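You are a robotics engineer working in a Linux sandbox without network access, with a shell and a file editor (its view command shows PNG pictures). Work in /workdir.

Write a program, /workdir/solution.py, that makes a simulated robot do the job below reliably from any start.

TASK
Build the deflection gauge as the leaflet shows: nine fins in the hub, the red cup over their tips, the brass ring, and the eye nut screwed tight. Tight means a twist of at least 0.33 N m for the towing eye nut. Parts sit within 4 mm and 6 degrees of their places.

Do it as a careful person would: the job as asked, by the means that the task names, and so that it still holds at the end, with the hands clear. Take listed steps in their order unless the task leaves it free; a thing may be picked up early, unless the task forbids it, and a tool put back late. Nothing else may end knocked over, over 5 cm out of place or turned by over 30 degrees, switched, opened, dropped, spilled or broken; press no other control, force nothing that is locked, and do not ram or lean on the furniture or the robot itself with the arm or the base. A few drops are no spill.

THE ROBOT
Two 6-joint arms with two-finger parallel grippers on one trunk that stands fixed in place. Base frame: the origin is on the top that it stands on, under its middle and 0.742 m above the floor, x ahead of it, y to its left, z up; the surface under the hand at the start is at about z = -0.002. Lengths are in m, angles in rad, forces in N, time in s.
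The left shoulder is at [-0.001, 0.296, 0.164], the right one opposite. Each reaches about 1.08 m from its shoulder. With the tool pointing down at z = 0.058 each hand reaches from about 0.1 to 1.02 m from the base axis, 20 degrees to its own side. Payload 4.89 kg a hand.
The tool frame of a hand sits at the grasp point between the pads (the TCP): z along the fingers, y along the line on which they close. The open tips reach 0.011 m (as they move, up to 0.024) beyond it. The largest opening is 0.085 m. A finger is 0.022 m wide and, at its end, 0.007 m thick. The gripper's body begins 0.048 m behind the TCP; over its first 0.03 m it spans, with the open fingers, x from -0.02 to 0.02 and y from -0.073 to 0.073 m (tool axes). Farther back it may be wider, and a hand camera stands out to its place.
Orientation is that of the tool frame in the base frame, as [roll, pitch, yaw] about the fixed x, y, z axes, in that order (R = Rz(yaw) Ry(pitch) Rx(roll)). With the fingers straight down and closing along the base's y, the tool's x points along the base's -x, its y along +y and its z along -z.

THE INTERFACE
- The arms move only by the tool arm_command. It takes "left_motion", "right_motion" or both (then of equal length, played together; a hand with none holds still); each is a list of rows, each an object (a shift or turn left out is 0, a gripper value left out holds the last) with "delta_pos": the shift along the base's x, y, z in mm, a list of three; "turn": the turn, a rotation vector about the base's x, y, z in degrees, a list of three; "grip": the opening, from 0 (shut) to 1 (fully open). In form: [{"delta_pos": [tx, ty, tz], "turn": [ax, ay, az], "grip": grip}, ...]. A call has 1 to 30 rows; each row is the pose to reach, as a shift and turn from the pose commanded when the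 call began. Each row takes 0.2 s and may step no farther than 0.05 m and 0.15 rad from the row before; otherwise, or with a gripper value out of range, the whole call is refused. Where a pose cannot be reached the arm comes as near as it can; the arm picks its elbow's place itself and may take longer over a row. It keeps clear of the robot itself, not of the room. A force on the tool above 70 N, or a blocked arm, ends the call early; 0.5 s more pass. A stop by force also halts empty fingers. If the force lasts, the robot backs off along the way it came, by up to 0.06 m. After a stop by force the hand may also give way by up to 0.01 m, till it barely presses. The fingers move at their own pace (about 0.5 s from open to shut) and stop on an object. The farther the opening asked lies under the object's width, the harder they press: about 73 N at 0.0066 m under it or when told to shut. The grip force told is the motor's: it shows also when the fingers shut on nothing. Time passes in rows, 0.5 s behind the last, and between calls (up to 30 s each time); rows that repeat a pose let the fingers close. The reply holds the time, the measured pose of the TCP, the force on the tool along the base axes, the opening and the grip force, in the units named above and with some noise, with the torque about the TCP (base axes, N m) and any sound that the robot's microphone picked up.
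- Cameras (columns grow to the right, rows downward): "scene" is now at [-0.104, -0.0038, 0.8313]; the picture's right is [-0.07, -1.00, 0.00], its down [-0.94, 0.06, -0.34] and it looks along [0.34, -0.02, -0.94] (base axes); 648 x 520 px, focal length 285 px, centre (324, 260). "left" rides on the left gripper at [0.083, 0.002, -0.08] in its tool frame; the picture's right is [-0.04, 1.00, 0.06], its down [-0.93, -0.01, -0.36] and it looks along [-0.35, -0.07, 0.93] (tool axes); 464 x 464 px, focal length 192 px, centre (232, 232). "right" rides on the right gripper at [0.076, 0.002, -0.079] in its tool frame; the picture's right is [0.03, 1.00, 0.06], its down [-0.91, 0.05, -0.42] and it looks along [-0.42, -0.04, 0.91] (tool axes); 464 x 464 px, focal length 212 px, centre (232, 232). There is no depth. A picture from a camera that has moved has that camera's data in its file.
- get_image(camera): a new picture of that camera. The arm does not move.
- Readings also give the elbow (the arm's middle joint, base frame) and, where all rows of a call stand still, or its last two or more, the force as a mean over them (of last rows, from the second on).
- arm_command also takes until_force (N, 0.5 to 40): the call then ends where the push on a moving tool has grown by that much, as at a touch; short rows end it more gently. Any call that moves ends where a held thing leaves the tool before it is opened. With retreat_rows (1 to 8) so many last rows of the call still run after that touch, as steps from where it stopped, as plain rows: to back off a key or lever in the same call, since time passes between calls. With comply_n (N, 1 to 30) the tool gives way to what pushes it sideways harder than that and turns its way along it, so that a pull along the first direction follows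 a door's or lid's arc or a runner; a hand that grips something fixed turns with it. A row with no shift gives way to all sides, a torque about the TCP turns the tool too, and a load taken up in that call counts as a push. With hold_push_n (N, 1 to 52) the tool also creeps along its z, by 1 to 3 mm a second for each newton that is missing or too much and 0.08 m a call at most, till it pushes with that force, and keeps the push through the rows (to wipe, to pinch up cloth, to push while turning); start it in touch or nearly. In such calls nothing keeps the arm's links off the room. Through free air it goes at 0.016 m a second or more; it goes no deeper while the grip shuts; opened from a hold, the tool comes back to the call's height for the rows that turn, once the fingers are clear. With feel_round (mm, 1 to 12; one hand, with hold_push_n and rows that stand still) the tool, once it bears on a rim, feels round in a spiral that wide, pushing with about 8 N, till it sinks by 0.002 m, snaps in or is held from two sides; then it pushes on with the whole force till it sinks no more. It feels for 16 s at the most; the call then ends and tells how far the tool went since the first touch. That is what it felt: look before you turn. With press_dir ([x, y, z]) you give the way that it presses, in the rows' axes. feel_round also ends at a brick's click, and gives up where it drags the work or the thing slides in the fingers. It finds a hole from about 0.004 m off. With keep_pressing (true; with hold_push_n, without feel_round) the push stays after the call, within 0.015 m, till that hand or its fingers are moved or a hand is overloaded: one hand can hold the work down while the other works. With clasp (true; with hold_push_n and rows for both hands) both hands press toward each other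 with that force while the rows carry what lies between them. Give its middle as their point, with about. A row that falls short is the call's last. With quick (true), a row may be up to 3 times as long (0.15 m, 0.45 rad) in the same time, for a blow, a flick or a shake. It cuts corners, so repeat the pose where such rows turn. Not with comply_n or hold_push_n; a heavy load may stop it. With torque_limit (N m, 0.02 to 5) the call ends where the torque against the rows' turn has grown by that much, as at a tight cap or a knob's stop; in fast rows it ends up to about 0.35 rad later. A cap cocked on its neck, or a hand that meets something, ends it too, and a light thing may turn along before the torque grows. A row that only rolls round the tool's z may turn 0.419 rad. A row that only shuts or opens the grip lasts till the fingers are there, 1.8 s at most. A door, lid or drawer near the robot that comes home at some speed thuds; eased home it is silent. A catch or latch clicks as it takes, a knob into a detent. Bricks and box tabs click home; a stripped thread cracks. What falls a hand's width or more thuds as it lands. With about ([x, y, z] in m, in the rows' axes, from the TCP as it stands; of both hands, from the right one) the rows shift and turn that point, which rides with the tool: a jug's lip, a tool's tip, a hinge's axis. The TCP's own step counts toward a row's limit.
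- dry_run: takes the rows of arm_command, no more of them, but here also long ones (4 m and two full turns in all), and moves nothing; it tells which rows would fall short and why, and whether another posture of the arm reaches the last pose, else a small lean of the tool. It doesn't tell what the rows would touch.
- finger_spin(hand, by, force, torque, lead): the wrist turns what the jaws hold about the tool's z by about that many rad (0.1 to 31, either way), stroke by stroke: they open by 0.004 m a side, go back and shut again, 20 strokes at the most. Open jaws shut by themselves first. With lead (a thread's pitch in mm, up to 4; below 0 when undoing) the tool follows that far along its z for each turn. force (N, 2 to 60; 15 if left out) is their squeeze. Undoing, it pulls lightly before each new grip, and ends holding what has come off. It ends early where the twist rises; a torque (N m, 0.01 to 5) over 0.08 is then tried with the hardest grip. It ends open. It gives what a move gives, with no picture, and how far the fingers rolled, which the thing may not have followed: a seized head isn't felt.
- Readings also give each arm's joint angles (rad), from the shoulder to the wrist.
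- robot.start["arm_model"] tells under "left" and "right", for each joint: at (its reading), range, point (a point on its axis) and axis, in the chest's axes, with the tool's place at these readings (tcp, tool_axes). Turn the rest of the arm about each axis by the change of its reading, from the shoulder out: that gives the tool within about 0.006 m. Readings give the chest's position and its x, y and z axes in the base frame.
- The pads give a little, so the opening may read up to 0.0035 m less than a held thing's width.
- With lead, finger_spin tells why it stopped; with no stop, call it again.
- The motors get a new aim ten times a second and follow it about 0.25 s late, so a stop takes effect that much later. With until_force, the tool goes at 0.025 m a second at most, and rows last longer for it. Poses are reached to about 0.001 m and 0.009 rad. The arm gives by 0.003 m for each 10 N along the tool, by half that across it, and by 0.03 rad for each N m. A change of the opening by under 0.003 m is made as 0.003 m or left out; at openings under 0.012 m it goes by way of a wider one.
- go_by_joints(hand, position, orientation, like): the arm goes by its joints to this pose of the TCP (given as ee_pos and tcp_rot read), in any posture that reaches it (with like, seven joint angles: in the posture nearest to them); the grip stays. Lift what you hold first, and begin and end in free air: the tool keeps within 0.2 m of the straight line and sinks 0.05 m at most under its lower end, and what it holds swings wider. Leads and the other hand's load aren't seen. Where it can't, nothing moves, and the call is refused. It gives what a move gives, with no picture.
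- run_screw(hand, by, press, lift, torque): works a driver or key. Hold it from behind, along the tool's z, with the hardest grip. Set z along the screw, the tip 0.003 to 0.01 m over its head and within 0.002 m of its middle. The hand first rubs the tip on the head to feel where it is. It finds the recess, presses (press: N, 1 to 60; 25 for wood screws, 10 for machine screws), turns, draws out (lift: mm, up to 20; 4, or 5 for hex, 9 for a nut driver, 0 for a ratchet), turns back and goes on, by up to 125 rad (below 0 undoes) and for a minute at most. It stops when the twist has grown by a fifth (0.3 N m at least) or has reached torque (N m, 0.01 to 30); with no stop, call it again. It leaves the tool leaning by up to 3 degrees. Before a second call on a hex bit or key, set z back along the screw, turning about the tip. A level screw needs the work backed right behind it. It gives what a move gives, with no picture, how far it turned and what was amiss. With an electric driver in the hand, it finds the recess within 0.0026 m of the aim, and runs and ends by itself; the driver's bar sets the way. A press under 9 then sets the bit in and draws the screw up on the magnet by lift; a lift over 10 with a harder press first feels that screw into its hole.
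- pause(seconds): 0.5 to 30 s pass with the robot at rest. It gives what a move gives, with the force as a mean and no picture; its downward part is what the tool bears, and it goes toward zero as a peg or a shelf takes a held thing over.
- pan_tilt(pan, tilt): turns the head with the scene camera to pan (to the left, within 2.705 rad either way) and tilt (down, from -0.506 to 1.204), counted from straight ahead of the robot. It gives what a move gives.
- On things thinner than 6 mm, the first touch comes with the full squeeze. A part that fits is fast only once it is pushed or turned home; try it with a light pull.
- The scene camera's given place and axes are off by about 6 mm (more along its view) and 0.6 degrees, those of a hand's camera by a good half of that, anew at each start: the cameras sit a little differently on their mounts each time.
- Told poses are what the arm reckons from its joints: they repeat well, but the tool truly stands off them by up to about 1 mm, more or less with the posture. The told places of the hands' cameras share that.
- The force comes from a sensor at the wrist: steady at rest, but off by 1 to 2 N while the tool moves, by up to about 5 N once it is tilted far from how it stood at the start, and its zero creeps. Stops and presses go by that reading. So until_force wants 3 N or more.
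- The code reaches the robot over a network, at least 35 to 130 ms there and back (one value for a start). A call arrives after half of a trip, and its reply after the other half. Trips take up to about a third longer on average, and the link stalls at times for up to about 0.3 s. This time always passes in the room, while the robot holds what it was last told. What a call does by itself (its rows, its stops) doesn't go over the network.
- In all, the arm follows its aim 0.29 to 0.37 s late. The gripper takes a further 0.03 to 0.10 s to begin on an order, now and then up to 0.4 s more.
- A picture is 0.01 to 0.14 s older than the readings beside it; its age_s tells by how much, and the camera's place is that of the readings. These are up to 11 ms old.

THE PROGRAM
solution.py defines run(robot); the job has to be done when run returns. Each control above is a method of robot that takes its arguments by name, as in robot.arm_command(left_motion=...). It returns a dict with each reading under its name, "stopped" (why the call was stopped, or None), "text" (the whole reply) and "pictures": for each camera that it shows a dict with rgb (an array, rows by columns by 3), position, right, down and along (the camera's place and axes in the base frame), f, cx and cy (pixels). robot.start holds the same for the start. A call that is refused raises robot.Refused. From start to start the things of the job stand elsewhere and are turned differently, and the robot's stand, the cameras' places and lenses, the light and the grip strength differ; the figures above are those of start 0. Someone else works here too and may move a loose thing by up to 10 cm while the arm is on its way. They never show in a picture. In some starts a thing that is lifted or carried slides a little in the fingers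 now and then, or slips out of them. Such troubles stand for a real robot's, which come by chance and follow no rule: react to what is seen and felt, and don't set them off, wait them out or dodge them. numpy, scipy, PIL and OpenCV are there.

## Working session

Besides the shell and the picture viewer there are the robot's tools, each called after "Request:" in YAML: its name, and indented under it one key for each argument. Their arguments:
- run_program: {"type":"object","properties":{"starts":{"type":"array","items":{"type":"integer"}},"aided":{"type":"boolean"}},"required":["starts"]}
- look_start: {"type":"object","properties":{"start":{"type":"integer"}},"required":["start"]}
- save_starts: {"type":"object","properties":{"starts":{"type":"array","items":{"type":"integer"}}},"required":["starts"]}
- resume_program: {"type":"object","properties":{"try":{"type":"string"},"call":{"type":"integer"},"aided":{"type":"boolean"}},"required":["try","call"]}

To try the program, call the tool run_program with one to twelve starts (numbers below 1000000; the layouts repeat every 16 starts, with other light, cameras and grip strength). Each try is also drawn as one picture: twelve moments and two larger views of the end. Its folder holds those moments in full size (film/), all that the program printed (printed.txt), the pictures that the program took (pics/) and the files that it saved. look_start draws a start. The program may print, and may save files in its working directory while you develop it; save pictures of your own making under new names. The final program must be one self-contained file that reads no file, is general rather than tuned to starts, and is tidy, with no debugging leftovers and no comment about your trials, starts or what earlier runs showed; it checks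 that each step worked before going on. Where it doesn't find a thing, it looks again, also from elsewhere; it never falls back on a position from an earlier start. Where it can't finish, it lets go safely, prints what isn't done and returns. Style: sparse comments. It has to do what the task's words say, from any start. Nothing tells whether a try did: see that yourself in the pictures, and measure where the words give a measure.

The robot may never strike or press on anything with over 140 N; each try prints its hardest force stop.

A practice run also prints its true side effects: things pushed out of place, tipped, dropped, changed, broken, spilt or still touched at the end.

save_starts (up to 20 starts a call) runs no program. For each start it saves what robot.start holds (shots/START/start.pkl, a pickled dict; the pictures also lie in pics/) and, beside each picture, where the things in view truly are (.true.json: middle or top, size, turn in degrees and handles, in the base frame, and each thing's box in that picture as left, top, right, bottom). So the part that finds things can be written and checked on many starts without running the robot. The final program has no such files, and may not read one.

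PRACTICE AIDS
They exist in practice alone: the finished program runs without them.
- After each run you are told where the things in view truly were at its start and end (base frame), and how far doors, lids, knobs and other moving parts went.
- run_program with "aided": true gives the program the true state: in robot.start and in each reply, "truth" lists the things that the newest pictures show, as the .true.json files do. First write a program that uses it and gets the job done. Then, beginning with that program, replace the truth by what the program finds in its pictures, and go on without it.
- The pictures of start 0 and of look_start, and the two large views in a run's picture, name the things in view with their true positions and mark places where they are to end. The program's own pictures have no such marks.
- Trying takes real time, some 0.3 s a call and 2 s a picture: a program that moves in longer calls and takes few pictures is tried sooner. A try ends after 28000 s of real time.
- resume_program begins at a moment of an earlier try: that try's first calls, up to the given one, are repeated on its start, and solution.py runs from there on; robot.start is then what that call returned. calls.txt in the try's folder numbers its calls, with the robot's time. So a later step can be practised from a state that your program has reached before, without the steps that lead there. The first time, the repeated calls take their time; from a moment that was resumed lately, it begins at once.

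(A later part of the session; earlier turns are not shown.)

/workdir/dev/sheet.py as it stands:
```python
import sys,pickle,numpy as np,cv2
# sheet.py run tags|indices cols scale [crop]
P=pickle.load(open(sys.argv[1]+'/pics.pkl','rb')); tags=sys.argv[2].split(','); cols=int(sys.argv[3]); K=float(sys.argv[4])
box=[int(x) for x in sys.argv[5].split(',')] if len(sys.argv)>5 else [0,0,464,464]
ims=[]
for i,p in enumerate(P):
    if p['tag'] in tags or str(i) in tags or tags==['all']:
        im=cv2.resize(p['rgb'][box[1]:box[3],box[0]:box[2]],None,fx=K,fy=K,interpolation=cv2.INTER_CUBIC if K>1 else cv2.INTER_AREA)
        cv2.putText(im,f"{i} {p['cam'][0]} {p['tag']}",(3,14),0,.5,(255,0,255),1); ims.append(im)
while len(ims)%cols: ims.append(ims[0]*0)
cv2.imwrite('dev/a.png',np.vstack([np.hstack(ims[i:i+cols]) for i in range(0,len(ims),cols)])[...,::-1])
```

Request:
run_program:
  starts: [0,1,18,3,5,6,8,9,10,11,14]
  aided: true

```text
start 0: the program ran to its end; ended at 54 s after 32 calls; force stops 0; side effects: none; picture: runs/015_start0/film.png
truly, at the start (base frame, m): gauge hub and shaft middle [0.189, 0.033, 0.104], turned -23.0 degrees; gauge fin middle [0.247, 0.32, 0.086], turned 0.0 degrees; gauge fin middle [0.247, 0.277, 0.086], turned 0.0 degrees; gauge fin middle [0.247, 0.233, 0.086], turned 0.0 degrees; gauge fin middle [0.247, 0.19, 0.086], turned 3.0 degrees; gauge fin middle [0.247, 0.146, 0.086], turned 0.0 degrees; gauge fin middle [0.289, -0.121, 0.086], turned 5.0 degrees; gauge fin middle [0.293, -0.164, 0.086], turned 5.0 degrees; gauge fin middle [0.297, -0.208, 0.086], turned 5.0 degrees; gauge fin middle [0.301, -0.251, 0.086], turned 5.0 degrees; red fin cup middle [0.03, 0.274, 0.014], turned 112.0 degrees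; towing eye nut middle [0.306, -0.37, 0.008], turned 132.0 degrees; leaflet middle [0.476, -0.035, 0.127], turned -85.0 degrees; duct tape middle [0.637, -0.437, 0.021], turned 59.0 degrees; lid middle [0.669, -0.814, 0.146], turned -69.0 degrees; penetrating oil can middle [0.669, -0.814, 0.076], turned -69.0 degrees
truly, at the end (base frame, m): gauge hub and shaft middle [0.189, 0.033, 0.104], turned -23.0 degrees; gauge fin middle [0.247, 0.32, 0.086], turned 0.0 degrees; gauge fin middle [0.247, 0.277, 0.086], turned 0.0 degrees; gauge fin middle [0.247, 0.233, 0.086], turned 0.0 degrees; gauge fin middle [0.247, 0.19, 0.086], turned 3.0 degrees; gauge fin middle [0.247, 0.146, 0.086], turned 0.0 degrees; gauge fin middle [0.289, -0.121, 0.086], turned 5.0 degrees; gauge fin middle [0.293, -0.164, 0.086], turned 5.0 degrees; gauge fin middle [0.297, -0.208, 0.086], turned 5.0 degrees; gauge fin middle [0.301, -0.251, 0.086], turned 5.0 degrees; red fin cup middle [0.03, 0.274, 0.014], turned 112.0 degrees; brass thrust ring middle [0.173, -0.309, 0.003], turned 39.0 degrees; towing eye nut middle [0.306, -0.37, 0.008], turned 132.0 degrees; wooden fin holder middle [0.279, -0.187, 0.015], turned -85.0 degrees; wooden fin holder middle [0.232, 0.233, 0.015], turned -90.0 degrees; leaflet middle [0.476, -0.035, 0.127], turned -85.0 degrees

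start 1: the program ran to its end; ended at 59 s after 32 calls; force stops 0; side effects: none; picture: runs/015_start1/film.png
truly, at the start (base frame, m): gauge hub and shaft middle [0.158, 0.007, 0.104], turned 157.0 degrees; gauge fin middle [0.186, 0.372, 0.086], turned 5.0 degrees; gauge fin middle [0.19, 0.328, 0.086], turned 5.0 degrees; gauge fin middle [0.195, 0.283, 0.086], turned 5.0 degrees; gauge fin middle [0.199, 0.239, 0.086], turned 5.0 degrees; gauge fin middle [0.203, 0.195, 0.086], turned 5.0 degrees; gauge fin middle [0.176, -0.123, 0.086], turned 15.0 degrees; gauge fin middle [0.188, -0.166, 0.086], turned 15.0 degrees; gauge fin middle [0.199, -0.21, 0.086], turned 15.0 degrees; gauge fin middle [0.21, -0.253, 0.086], turned 15.0 degrees; red fin cup middle [0.03, 0.221, 0.012], turned -69.0 degrees; brass thrust ring middle [0.043, -0.23, 0.001], turned 119.0 degrees; towing eye nut middle [0.249, -0.312, 0.006], turned -153.0 degrees; duct tape middle [0.535, -0.386, 0.02], turned -65.0 degrees; leaflet middle [0.412, -0.036, 0.12], turned -87.0 degrees; wooden fin holder middle [0.178, -0.192, 0.013], turned -75.0 degrees
truly, at the end (base frame, m): gauge hub and shaft middle [0.158, 0.007, 0.104], turned 157.0 degrees; gauge fin middle [0.186, 0.372, 0.086], turned 5.0 degrees; gauge fin middle [0.19, 0.328, 0.086], turned 5.0 degrees; gauge fin middle [0.195, 0.283, 0.086], turned 5.0 degrees; gauge fin middle [0.199, 0.239, 0.086], turned 5.0 degrees; gauge fin middle [0.203, 0.195, 0.086], turned 5.0 degrees; gauge fin middle [0.176, -0.123, 0.086], turned 15.0 degrees; gauge fin middle [0.188, -0.166, 0.086], turned 15.0 degrees; gauge fin middle [0.199, -0.21, 0.086], turned 15.0 degrees; gauge fin middle [0.21, -0.253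, 0.086], turned 15.0 degrees; red fin cup middle [0.03, 0.221, 0.012], turned -69.0 degrees; brass thrust ring middle [0.043, -0.23, 0.001], turned 119.0 degrees; towing eye nut middle [0.249, -0.312, 0.006], turned -153.0 degrees; leaflet middle [0.412, -0.036, 0.12], turned -87.0 degrees; wooden fin holder middle [0.178, -0.192, 0.013], turned -75.0 degrees; wooden fin holder middle [0.179, 0.282, 0.013], turned -85.0 degrees

start 18: the program ran to its end; ended at 57 s after 32 calls; force stops 0; side effects: none; picture: runs/015_start18/film.png
truly, at the start (base frame, m): gauge hub and shaft middle [0.193, 0.017, 0.097], turned -164.0 degrees; gauge fin middle [0.161, 0.319, 0.08], turned 1.0 degrees; gauge fin middle [0.164, 0.278, 0.08], turned 3.0 degrees; gauge fin middle [0.166, 0.237, 0.08], turned 3.0 degrees; gauge fin middle [0.168, 0.196, 0.08], turned 3.0 degrees; gauge fin middle [0.17, 0.155, 0.08], turned 3.0 degrees; gauge fin middle [0.28, -0.082, 0.08], turned -22.0 degrees; gauge fin middle [0.264, -0.12, 0.08], turned -22.0 degrees; gauge fin middle [0.248, -0.158, 0.08], turned -22.0 degrees; gauge fin middle [0.233, -0.196, 0.08], turned -22.0 degrees; red fin cup middle [0.038, 0.184, 0.012], turned 132.0 degrees; brass thrust ring middle [0.177, -0.247, 0.002], turned 150.0 degrees; towing eye nut middle [0.072, -0.203, 0.007], turned 5.0 degrees; leaflet middle [0.458, 0.05, 0.122], turned -71.0 degrees; duct tape middle [0.519, -0.526, 0.019], turned -109.0 degrees; wooden fin holder middle [0.243, -0.133, 0.013], turned -112.0 degrees
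truly, at the end (base frame, m): gauge hub and shaft middle [0.193, 0.017, 0.097], turned -164.0 degrees; gauge fin middle [0.161, 0.319, 0.08], turned 1.0 degrees; gauge fin middle [0.164, 0.278, 0.08], turned 3.0 degrees; gauge fin middle [0.166, 0.237, 0.08], turned 3.0 degrees; gauge fin middle [0.168, 0.196, 0.08], turned 3.0 degrees; gauge fin middle [0.17, 0.155, 0.08], turned 3.0 degrees; gauge fin middle [0.28, -0.082, 0.08], turned -22.0 degrees; gauge fin middle [0.264, -0.12, 0.08], turned -22.0 degrees; gauge fin middle [0.248, -0.158, 0.08], turned -22.0 degrees; gauge fin middle [0.233, -0.196, 0.08], turned -22.0 degrees; red fin cup middle [0.038, 0.184, 0.012], turned 132.0 degrees; brass thrust ring middle [0.177, -0.247, 0.002], turned 150.0 degrees; towing eye nut middle [0.072, -0.203, 0.007], turned 5.0 degrees; wooden fin holder middle [0.243, -0.133, 0.013], turned -112.0 degrees; leaflet middle [0.458, 0.05, 0.122], turned -71.0 degrees; wooden fin holder middle [0.151, 0.237, 0.013], turned -87.0 degrees

start 3: the program ran to its end; ended at 55 s after 32 calls; force stops 0; side effects: none; picture: runs/015_start3/film.png
truly, at the start (base frame, m): gauge hub and shaft middle [0.148, 0.101, 0.094], turned 149.0 degrees; gauge fin middle [0.171, -0.162, 0.076], turned 167.0 degrees; gauge fin middle [0.181, -0.121, 0.076], turned 167.0 degrees; gauge fin middle [0.19, -0.08, 0.076], turned 167.0 degrees; gauge fin middle [0.2, -0.039, 0.076], turned 167.0 degrees; gauge fin middle [0.21, 0.002, 0.076], turned 164.0 degrees; gauge fin middle [0.204, 0.183, 0.076], turned 167.0 degrees; gauge fin middle [0.214, 0.224, 0.076], turned 167.0 degrees; gauge fin middle [0.223, 0.265, 0.076], turned 167.0 degrees; gauge fin middle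 [0.232, 0.306, 0.076], turned 167.0 degrees; red fin cup middle [0.015, 0.255, 0.006], turned -177.0 degrees; brass thrust ring middle [0.11, -0.229, -0.004], turned 70.0 degrees; towing eye nut middle [0.276, -0.224, 0.001], turned -34.0 degrees; leaflet middle [0.435, 0.053, 0.12], turned -93.0 degrees; enamel mug middle [0.579, 0.449, 0.029], turned -94.0 degrees; wooden fin holder middle [0.205, -0.083, 0.007], turned 77.0 degrees
truly, at the end (base frame, m): gauge hub and shaft middle [0.148, 0.101, 0.094], turned 149.0 degrees; gauge fin middle [0.171, -0.162, 0.076], turned 167.0 degrees; gauge fin middle [0.181, -0.121, 0.076], turned 167.0 degrees; gauge fin middle [0.19, -0.08, 0.076], turned 167.0 degrees; gauge fin middle [0.2, -0.039, 0.076], turned 167.0 degrees; gauge fin middle [0.21, 0.002, 0.076], turned 164.0 degrees; gauge fin middle [0.204, 0.183, 0.076], turned 167.0 degrees; gauge fin middle [0.214, 0.224, 0.076], turned 167.0 degrees; gauge fin middle [0.223, 0.265, 0.076], turned 167.0 degrees; gauge fin middle [0.232, 0.306, 0.076], turned 167.0 degrees; red fin cup middle [0.015, 0.255, 0.006], turned -177.0 degrees; brass thrust ring middle [0.11, -0.229, -0.004], turned 70.0 degrees; towing eye nut middle [0.276, -0.224, 0.001], turned -34.0 degrees; wooden fin holder middle [0.205, -0.083, 0.007], turned 77.0 degrees; wooden fin holder middle [0.233, 0.241, 0.007], turned 77.0 degrees; leaflet middle [0.435, 0.053, 0.12], turned -93.0 degrees

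start 5: the program ran to its end; ended at 55 s after 32 calls; force stops 0; side effects: none; picture: runs/015_start5/film.png
truly, at the start (base frame, m): gauge hub and shaft middle [0.126, -0.011, 0.098], turned -4.0 degrees; gauge fin middle [0.234, 0.257, 0.081], turned -6.0 degrees; gauge fin middle [0.23, 0.216, 0.081], turned -6.0 degrees; gauge fin middle [0.226, 0.175, 0.081], turned -6.0 degrees; gauge fin middle [0.222, 0.134, 0.081], turned -6.0 degrees; gauge fin middle [0.218, 0.093, 0.081], turned -6.0 degrees; gauge fin middle [0.154, -0.081, 0.081], turned -21.0 degrees; gauge fin middle [0.139, -0.12, 0.081], turned -21.0 degrees; gauge fin middle [0.122, -0.163, 0.081], turned -20.0 degrees; gauge fin middle [0.115, -0.198, 0.081], turned -21.0 degrees; red fin cup middle [-0.01, 0.241, 0.012], turned -166.0 degrees; brass thrust ring middle [-0.03, -0.181, 0.003], turned 76.0 degrees; towing eye nut middle [0.216, -0.097, 0.008], turned 10.0 degrees; leaflet middle [0.4, 0.074, 0.133], turned -86.0 degrees; lid middle [0.584, -0.829, 0.152], turned -71.0 degrees; duct tape middle [0.472, -0.435, 0.024], turned -68.0 degrees
truly, at the end (base frame, m): gauge hub and shaft middle [0.126, -0.011, 0.098], turned -4.0 degrees; gauge fin middle [0.234, 0.257, 0.081], turned -6.0 degrees; gauge fin middle [0.23, 0.216, 0.081], turned -6.0 degrees; gauge fin middle [0.226, 0.175, 0.081], turned -6.0 degrees; gauge fin middle [0.222, 0.134, 0.081], turned -6.0 degrees; gauge fin middle [0.218, 0.093, 0.081], turned -6.0 degrees; gauge fin middle [0.154, -0.081, 0.081], turned -21.0 degrees; gauge fin middle [0.139, -0.12, 0.081], turned -21.0 degrees; gauge fin middle [0.122, -0.163, 0.081], turned -20.0 degrees; gauge fin middle [0.115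, -0.198, 0.081], turned -21.0 degrees; red fin cup middle [-0.01, 0.241, 0.012], turned -166.0 degrees; brass thrust ring middle [-0.03, -0.181, 0.003], turned 76.0 degrees; towing eye nut middle [0.216, -0.097, 0.008], turned 10.0 degrees; leaflet middle [0.4, 0.074, 0.133], turned -86.0 degrees; wooden fin holder middle [0.211, 0.177, 0.013], turned -96.0 degrees; wooden fin holder middle [0.116, -0.14, 0.013], turned -111.0 degrees

start 6: the program ran to its end; ended at 55 s after 32 calls; force stops 0; side effects: none; picture: runs/015_start6/film.png
truly, at the start (base frame, m): gauge hub and shaft middle [0.207, 0.122, 0.105], turned 71.0 degrees; gauge fin middle [0.21, 0.408, 0.087], turned 3.0 degrees; gauge fin middle [0.213, 0.363, 0.087], turned 3.0 degrees; gauge fin middle [0.215, 0.318, 0.087], turned 3.0 degrees; gauge fin middle [0.217, 0.273, 0.087], turned 3.0 degrees; gauge fin middle [0.22, 0.228, 0.087], turned 3.0 degrees; gauge fin middle [0.266, -0.071, 0.087], turned 15.0 degrees; gauge fin middle [0.277, -0.115, 0.087], turned 15.0 degrees; gauge fin middle [0.289, -0.158, 0.087], turned 15.0 degrees; gauge fin middle [0.3, -0.202, 0.087], turned 15.0 degrees; red fin cup middle [0.03, 0.171, 0.011], turned 136.0 degrees; brass thrust ring middle [0.0, -0.192, 0.001], turned 108.0 degrees; towing eye nut middle [0.118, -0.151, 0.006], turned -145.0 degrees; leaflet middle [0.45, 0.137, 0.119], turned -97.0 degrees; duct tape middle [0.571, -0.315, 0.018], turned -29.0 degrees; wooden fin holder middle [0.199, 0.317, 0.012], turned -87.0 degrees
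truly, at the end (base frame, m): gauge hub and shaft middle [0.207, 0.122, 0.105], turned 71.0 degrees; gauge fin middle [0.21, 0.408, 0.087], turned 3.0 degrees; gauge fin middle [0.213, 0.363, 0.087], turned 3.0 degrees; gauge fin middle [0.215, 0.318, 0.087], turned 3.0 degrees; gauge fin middle [0.217, 0.273, 0.087], turned 3.0 degrees; gauge fin middle [0.22, 0.228, 0.087], turned 3.0 degrees; gauge fin middle [0.266, -0.071, 0.087], turned 15.0 degrees; gauge fin middle [0.277, -0.115, 0.087], turned 15.0 degrees; gauge fin middle [0.289, -0.158, 0.087], turned 15.0 degrees; gauge fin middle [0.3, -0.202, 0.087], turned 15.0 degrees; red fin cup middle [0.03, 0.171, 0.011], turned 136.0 degrees; brass thrust ring middle [0.0, -0.192, 0.001], turned 108.0 degrees; towing eye nut middle [0.118, -0.151, 0.006], turned -145.0 degrees; leaflet middle [0.45, 0.137, 0.119], turned -97.0 degrees; wooden fin holder middle [0.267, -0.141, 0.012], turned -75.0 degrees; wooden fin holder middle [0.199, 0.317, 0.012], turned -87.0 degrees

start 8: the program ran to its end; ended at 57 s after 32 calls; force stops 0; side effects: none; picture: runs/015_start8/film.png
truly, at the start (base frame, m): gauge hub and shaft middle [0.115, -0.025, 0.096], turned -175.0 degrees; gauge fin middle [0.237, -0.029, 0.08], turned 5.0 degrees; gauge fin middle [0.241, -0.069, 0.08], turned 5.0 degrees; gauge fin middle [0.244, -0.109, 0.08], turned 5.0 degrees; gauge fin middle [0.248, -0.149, 0.08], turned 5.0 degrees; gauge fin middle [0.252, -0.189, 0.08], turned 5.0 degrees; gauge fin middle [0.188, 0.287, 0.08], turned -11.0 degrees; gauge fin middle [0.18, 0.247, 0.08], turned -11.0 degrees; gauge fin middle [0.173, 0.208, 0.08], turned -11.0 degrees; gauge fin middle [0.165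, 0.168, 0.08], turned -11.0 degrees; brass thrust ring middle [0.309, -0.255, 0.003], turned -51.0 degrees; towing eye nut middle [0.16, -0.285, 0.008], turned 86.0 degrees; leaflet middle [0.432, 0.079, 0.139], turned -87.0 degrees; wooden fin holder middle [0.162, 0.23, 0.013], turned -101.0 degrees; duct tape middle [0.562, -0.381, 0.022], turned -133.0 degrees
truly, at the end (base frame, m): gauge hub and shaft middle [0.115, -0.025, 0.096], turned -175.0 degrees; gauge fin middle [0.237, -0.029, 0.08], turned 5.0 degrees; gauge fin middle [0.241, -0.069, 0.08], turned 5.0 degrees; gauge fin middle [0.244, -0.109, 0.08], turned 5.0 degrees; gauge fin middle [0.248, -0.149, 0.08], turned 5.0 degrees; gauge fin middle [0.252, -0.189, 0.08], turned 5.0 degrees; gauge fin middle [0.188, 0.287, 0.08], turned -11.0 degrees; gauge fin middle [0.18, 0.247, 0.08], turned -11.0 degrees; gauge fin middle [0.173, 0.208, 0.08], turned -11.0 degrees; gauge fin middle [0.165, 0.168, 0.08], turned -11.0 degrees; red fin cup middle [-0.058, 0.208, 0.012], turned 100.0 degrees; brass thrust ring middle [0.309, -0.255, 0.003], turned -51.0 degrees; towing eye nut middle [0.16, -0.285, 0.008], turned 86.0 degrees; leaflet middle [0.432, 0.079, 0.139], turned -87.0 degrees; wooden fin holder middle [0.23, -0.11, 0.013], turned -85.0 degrees; wooden fin holder middle [0.162, 0.23, 0.013], turned -101.0 degrees

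start 9: the program ran to its end; ended at 58 s after 32 calls; force stops 0; side effects: none; picture: runs/015_start9/film.png
truly, at the start (base frame, m): gauge hub and shaft middle [0.113, 0.0, 0.096], turned 178.0 degrees; gauge fin middle [0.246, -0.368, 0.079], turned 178.0 degrees; gauge fin middle [0.247, -0.328, 0.079], turned 178.0 degrees; gauge fin middle [0.248, -0.288, 0.079], turned 178.0 degrees; gauge fin middle [0.249, -0.248, 0.079], turned 178.0 degrees; gauge fin middle [0.25, -0.207, 0.079], turned -179.0 degrees; gauge fin middle [0.198, 0.042, 0.079], turned -172.0 degrees; gauge fin middle [0.193, 0.082, 0.079], turned -172.0 degrees; gauge fin middle [0.187, 0.121, 0.079], turned -172.0 degrees; gauge fin middle [0.182, 0.161, 0.079], turned -172.0 degrees; red fin cup middle [0.011, 0.207, 0.012], turned 173.0 degrees; brass thrust ring middle [-0.022, -0.152, 0.003], turned 87.0 degrees; towing eye nut middle [0.143, -0.312, 0.007], turned 119.0 degrees; leaflet middle [0.481, -0.038, 0.132], turned -94.0 degrees; lid middle [0.625, -0.853, 0.15], turned -71.0 degrees; duct tape middle [0.581, -0.453, 0.023], turned -69.0 degrees
truly, at the end (base frame, m): gauge hub and shaft middle [0.113, 0.0, 0.096], turned 178.0 degrees; gauge fin middle [0.246, -0.368, 0.079], turned 178.0 degrees; gauge fin middle [0.247, -0.328, 0.079], turned 178.0 degrees; gauge fin middle [0.248, -0.288, 0.079], turned 178.0 degrees; gauge fin middle [0.249, -0.248, 0.079], turned 178.0 degrees; gauge fin middle [0.25, -0.207, 0.079], turned -179.0 degrees; gauge fin middle [0.198, 0.042, 0.079], turned -172.0 degrees; gauge fin middle [0.193, 0.082, 0.079], turned -172.0 degrees; gauge fin middle [0.187, 0.121, 0.079], turned -172.0 degrees;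 gauge fin middle [0.182, 0.161, 0.079], turned -172.0 degrees; red fin cup middle [0.011, 0.207, 0.012], turned 173.0 degrees; brass thrust ring middle [-0.022, -0.152, 0.003], turned 87.0 degrees; towing eye nut middle [0.143, -0.312, 0.007], turned 119.0 degrees; wooden fin holder middle [0.204, 0.103, 0.013], turned 98.0 degrees; wooden fin holder middle [0.262, -0.288, 0.013], turned 88.0 degrees; leaflet middle [0.481, -0.038, 0.132], turned -94.0 degrees

start 10: the program ran to its end; ended at 56 s after 32 calls; force stops 0; side effects: none; picture: runs/015_start10/film.png
truly, at the start (base frame, m): 
truly, at the end (base frame, m): gauge hub and shaft middle [0.127, -0.008, 0.1], turned 59.0 degrees; gauge fin middle [0.277, 0.254, 0.082], turned -8.0 degrees; gauge fin middle [0.271, 0.211, 0.082], turned -8.0 degrees; gauge fin middle [0.265, 0.167, 0.082], turned -8.0 degrees; gauge fin middle [0.26, 0.124, 0.082], turned -8.0 degrees; gauge fin middle [0.254, 0.081, 0.082], turned -8.0 degrees; gauge fin middle [0.218, -0.172, 0.082], turned 1.0 degrees; gauge fin middle [0.219, -0.216, 0.082], turned 1.0 degrees; gauge fin middle [0.22, -0.259, 0.082], turned 1.0 degrees; gauge fin middle [0.221, -0.303, 0.082], turned 1.0 degrees; red fin cup middle [-0.018, 0.196, 0.01], turned -56.0 degrees; brass thrust ring middle [0.081, -0.233, -0.001], turned 16.0 degrees; towing eye nut middle [0.045, -0.103, 0.004], turned -74.0 degrees; leaflet middle [0.464, -0.061, 0.13], turned -95.0 degrees; wooden fin holder middle [0.204, -0.238, 0.011], turned -89.0 degrees; wooden fin holder middle [0.25, 0.169, 0.011], turned -98.0 degrees

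start 11: the program ran to its end; ended at 56 s after 32 calls; force stops 0; side effects: none; picture: runs/015_start11/film.png
truly, at the start (base frame, m): 
truly, at the end (base frame, m): gauge hub and shaft middle [0.149, 0.041, 0.094], turned 63.0 degrees; gauge fin middle [0.178, 0.403, 0.077], turned 37.0 degrees; gauge fin middle [0.203, 0.371, 0.077], turned 37.0 degrees; gauge fin middle [0.227, 0.339, 0.077], turned 37.0 degrees; gauge fin middle [0.251, 0.307, 0.077], turned 37.0 degrees; gauge fin middle [0.275, 0.276, 0.077], turned 37.0 degrees; gauge fin middle [0.192, -0.107, 0.077], turned -1.0 degrees; gauge fin middle [0.191, -0.147, 0.077], turned -1.0 degrees; gauge fin middle [0.19, -0.187, 0.077], turned 0.0 degrees; gauge fin middle [0.189, -0.227, 0.077], turned -1.0 degrees; red fin cup middle [0.02, 0.116, 0.011], turned 70.0 degrees; brass thrust ring middle [0.056, -0.161, 0.001], turned -136.0 degrees; towing eye nut middle [0.063, -0.087, 0.006], turned -160.0 degrees; leaflet middle [0.456, 0.031, 0.14], turned -87.0 degrees; wooden fin holder middle [0.176, -0.166, 0.012], turned -91.0 degrees; wooden fin holder middle [0.215, 0.331, 0.012], turned -53.0 degrees

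start 14: the program ran to its end; ended at 56 s after 32 calls; force stops 0; side effects: none; picture: runs/015_start14/film.png
truly, at the start (base frame, m): gauge hub and shaft middle [0.184, 0.007, 0.099], turned 113.0 degrees; gauge fin middle [0.179, 0.326, 0.081], turned -9.0 degrees; gauge fin middle [0.172, 0.283, 0.081], turned -9.0 degrees; gauge fin middle [0.165, 0.24, 0.081], turned -9.0 degrees; gauge fin middle [0.159, 0.198, 0.081], turned -9.0 degrees; gauge fin middle [0.152, 0.155, 0.081], turned -9.0 degrees; gauge fin middle [0.254, -0.201, 0.081], turned -7.0 degrees; gauge fin middle [0.249, -0.244, 0.081], turned -7.0 degrees; gauge fin middle [0.244, -0.287, 0.081], turned -7.0 degrees; gauge fin middle [0.239, -0.33, 0.081], turned -7.0 degrees; red fin cup middle [-0.045, 0.213, 0.009], turned 0.0 degrees; brass thrust ring middle [0.018, -0.243, -0.002], turned 0.0 degrees; towing eye nut middle [0.027, -0.156, 0.004], turned 129.0 degrees; leaflet middle [0.421, 0.042, 0.134], turned -93.0 degrees; duct tape middle [0.527, -0.451, 0.016], turned -111.0 degrees; wooden fin holder middle [0.231, -0.264, 0.01], turned -97.0 degrees
truly, at the end (base frame, m): gauge hub and shaft middle [0.184, 0.007, 0.099], turned 113.0 degrees; gauge fin middle [0.179, 0.326, 0.081], turned -9.0 degrees; gauge fin middle [0.172, 0.283, 0.081], turned -9.0 degrees; gauge fin middle [0.165, 0.24, 0.081], turned -9.0 degrees; gauge fin middle [0.159, 0.198, 0.081], turned -9.0 degrees; gauge fin middle [0.152, 0.155, 0.081], turned -9.0 degrees; gauge fin middle [0.254, -0.201, 0.081], turned -7.0 degrees; gauge fin middle [0.249, -0.244, 0.081], turned -7.0 degrees; gauge fin middle [0.244, -0.287, 0.081], turned -7.0 degrees; gauge fin middle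 [0.239, -0.33, 0.081], turned -7.0 degrees; red fin cup middle [-0.045, 0.213, 0.009], turned 0.0 degrees; brass thrust ring middle [0.018, -0.243, -0.002], turned 0.0 degrees; towing eye nut middle [0.027, -0.156, 0.004], turned 129.0 degrees; leaflet middle [0.421, 0.042, 0.134], turned -93.0 degrees; wooden fin holder middle [0.231, -0.264, 0.01], turned -97.0 degrees; wooden fin holder middle [0.15, 0.243, 0.01], turned -99.0 degrees
```

```bash
cd /workdir; ls runs
```

```text
002_start1
004_start0
005_start0
006_start0
007_start0
008_start0
009_start0
010_start0
011_start0
012_start0
013_start0
014_start13
014_start15
014_start4
014_start7
015_start0
015_start1
015_start10
015_start11
015_start14
015_start18
015_start3
015_start5
015_start6
015_start8
015_start9
```

```bash
cd /workdir && python3 dev/sheet.py runs/015_start5 all 5 0.8
```

```text
(no output)
```

View /workdir/dev/a.png

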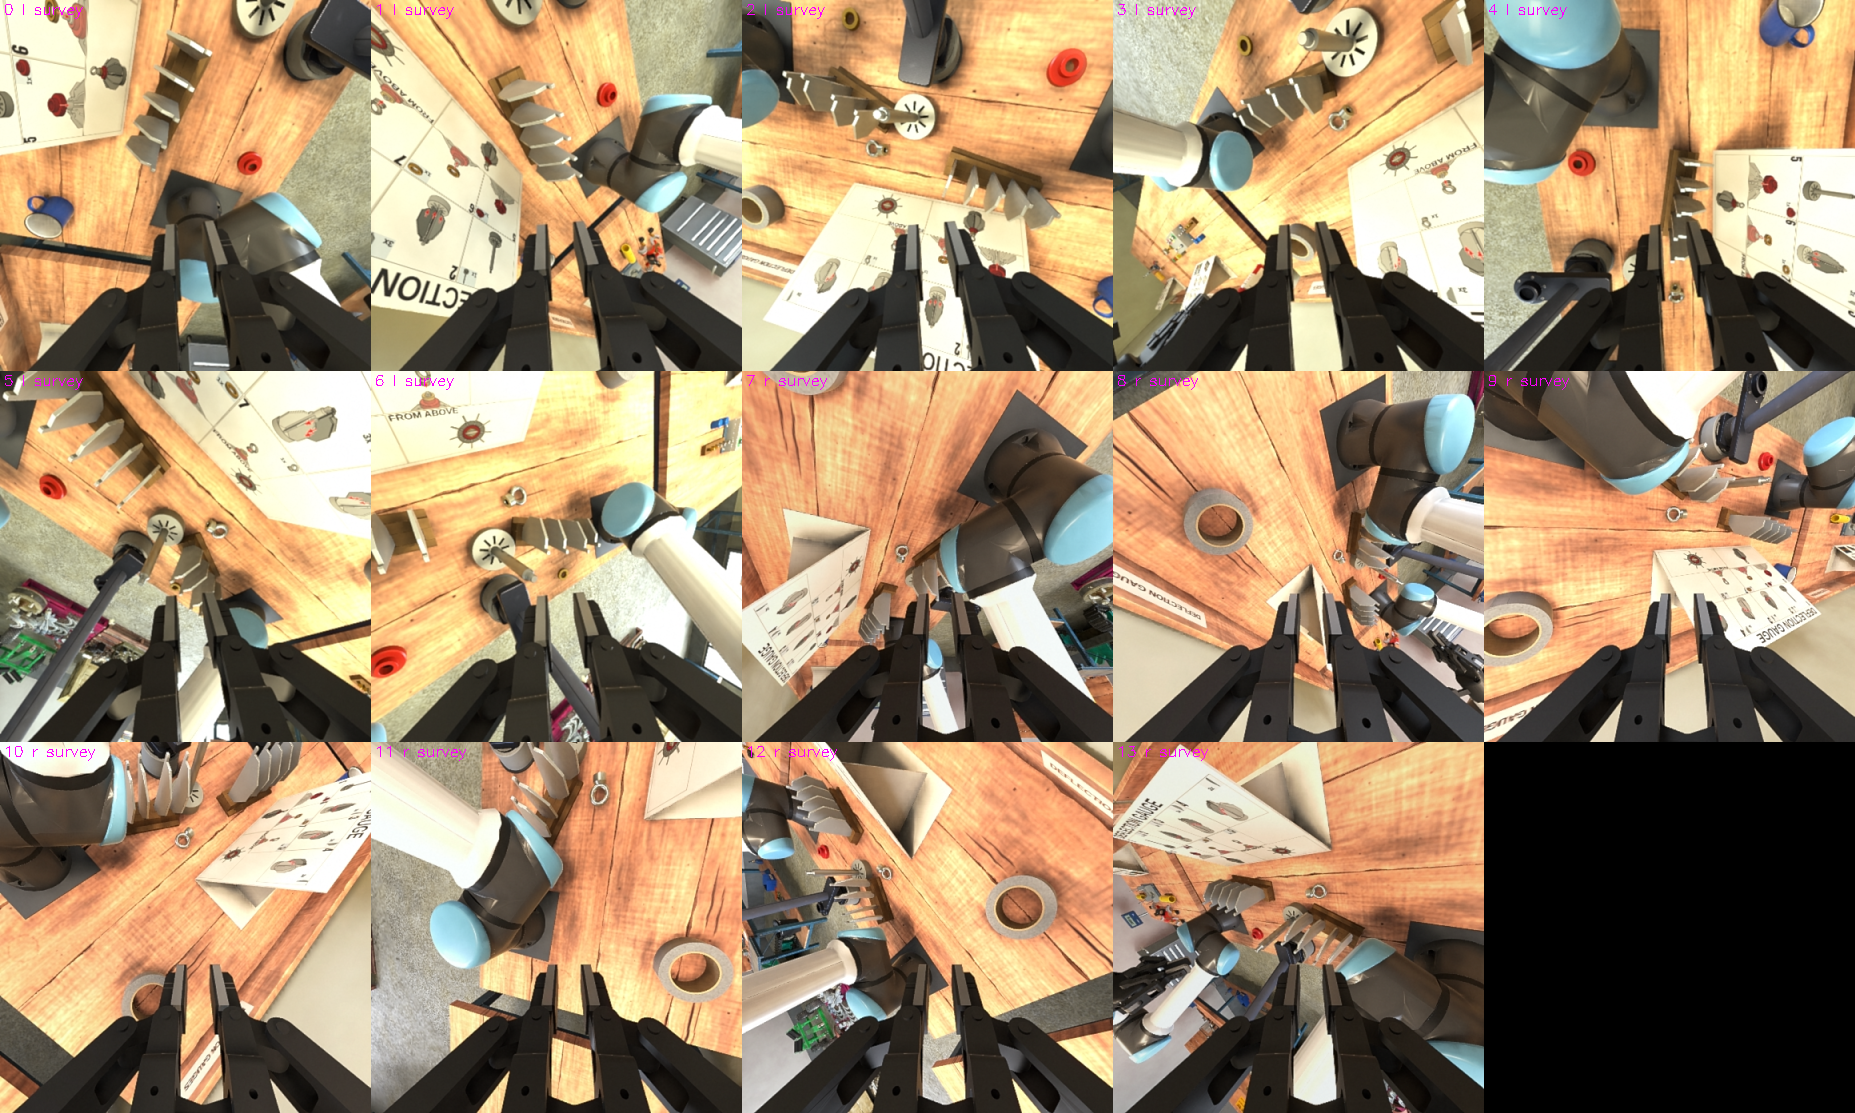

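```bash
cd /workdir && python3 dev/sheet.py runs/005_start0 all 6 0.68 && cp dev/a.png dev/b.png && python3 dev/sheet.py runs/012_start0 all 6 0.68
```

```text
(no output)
```

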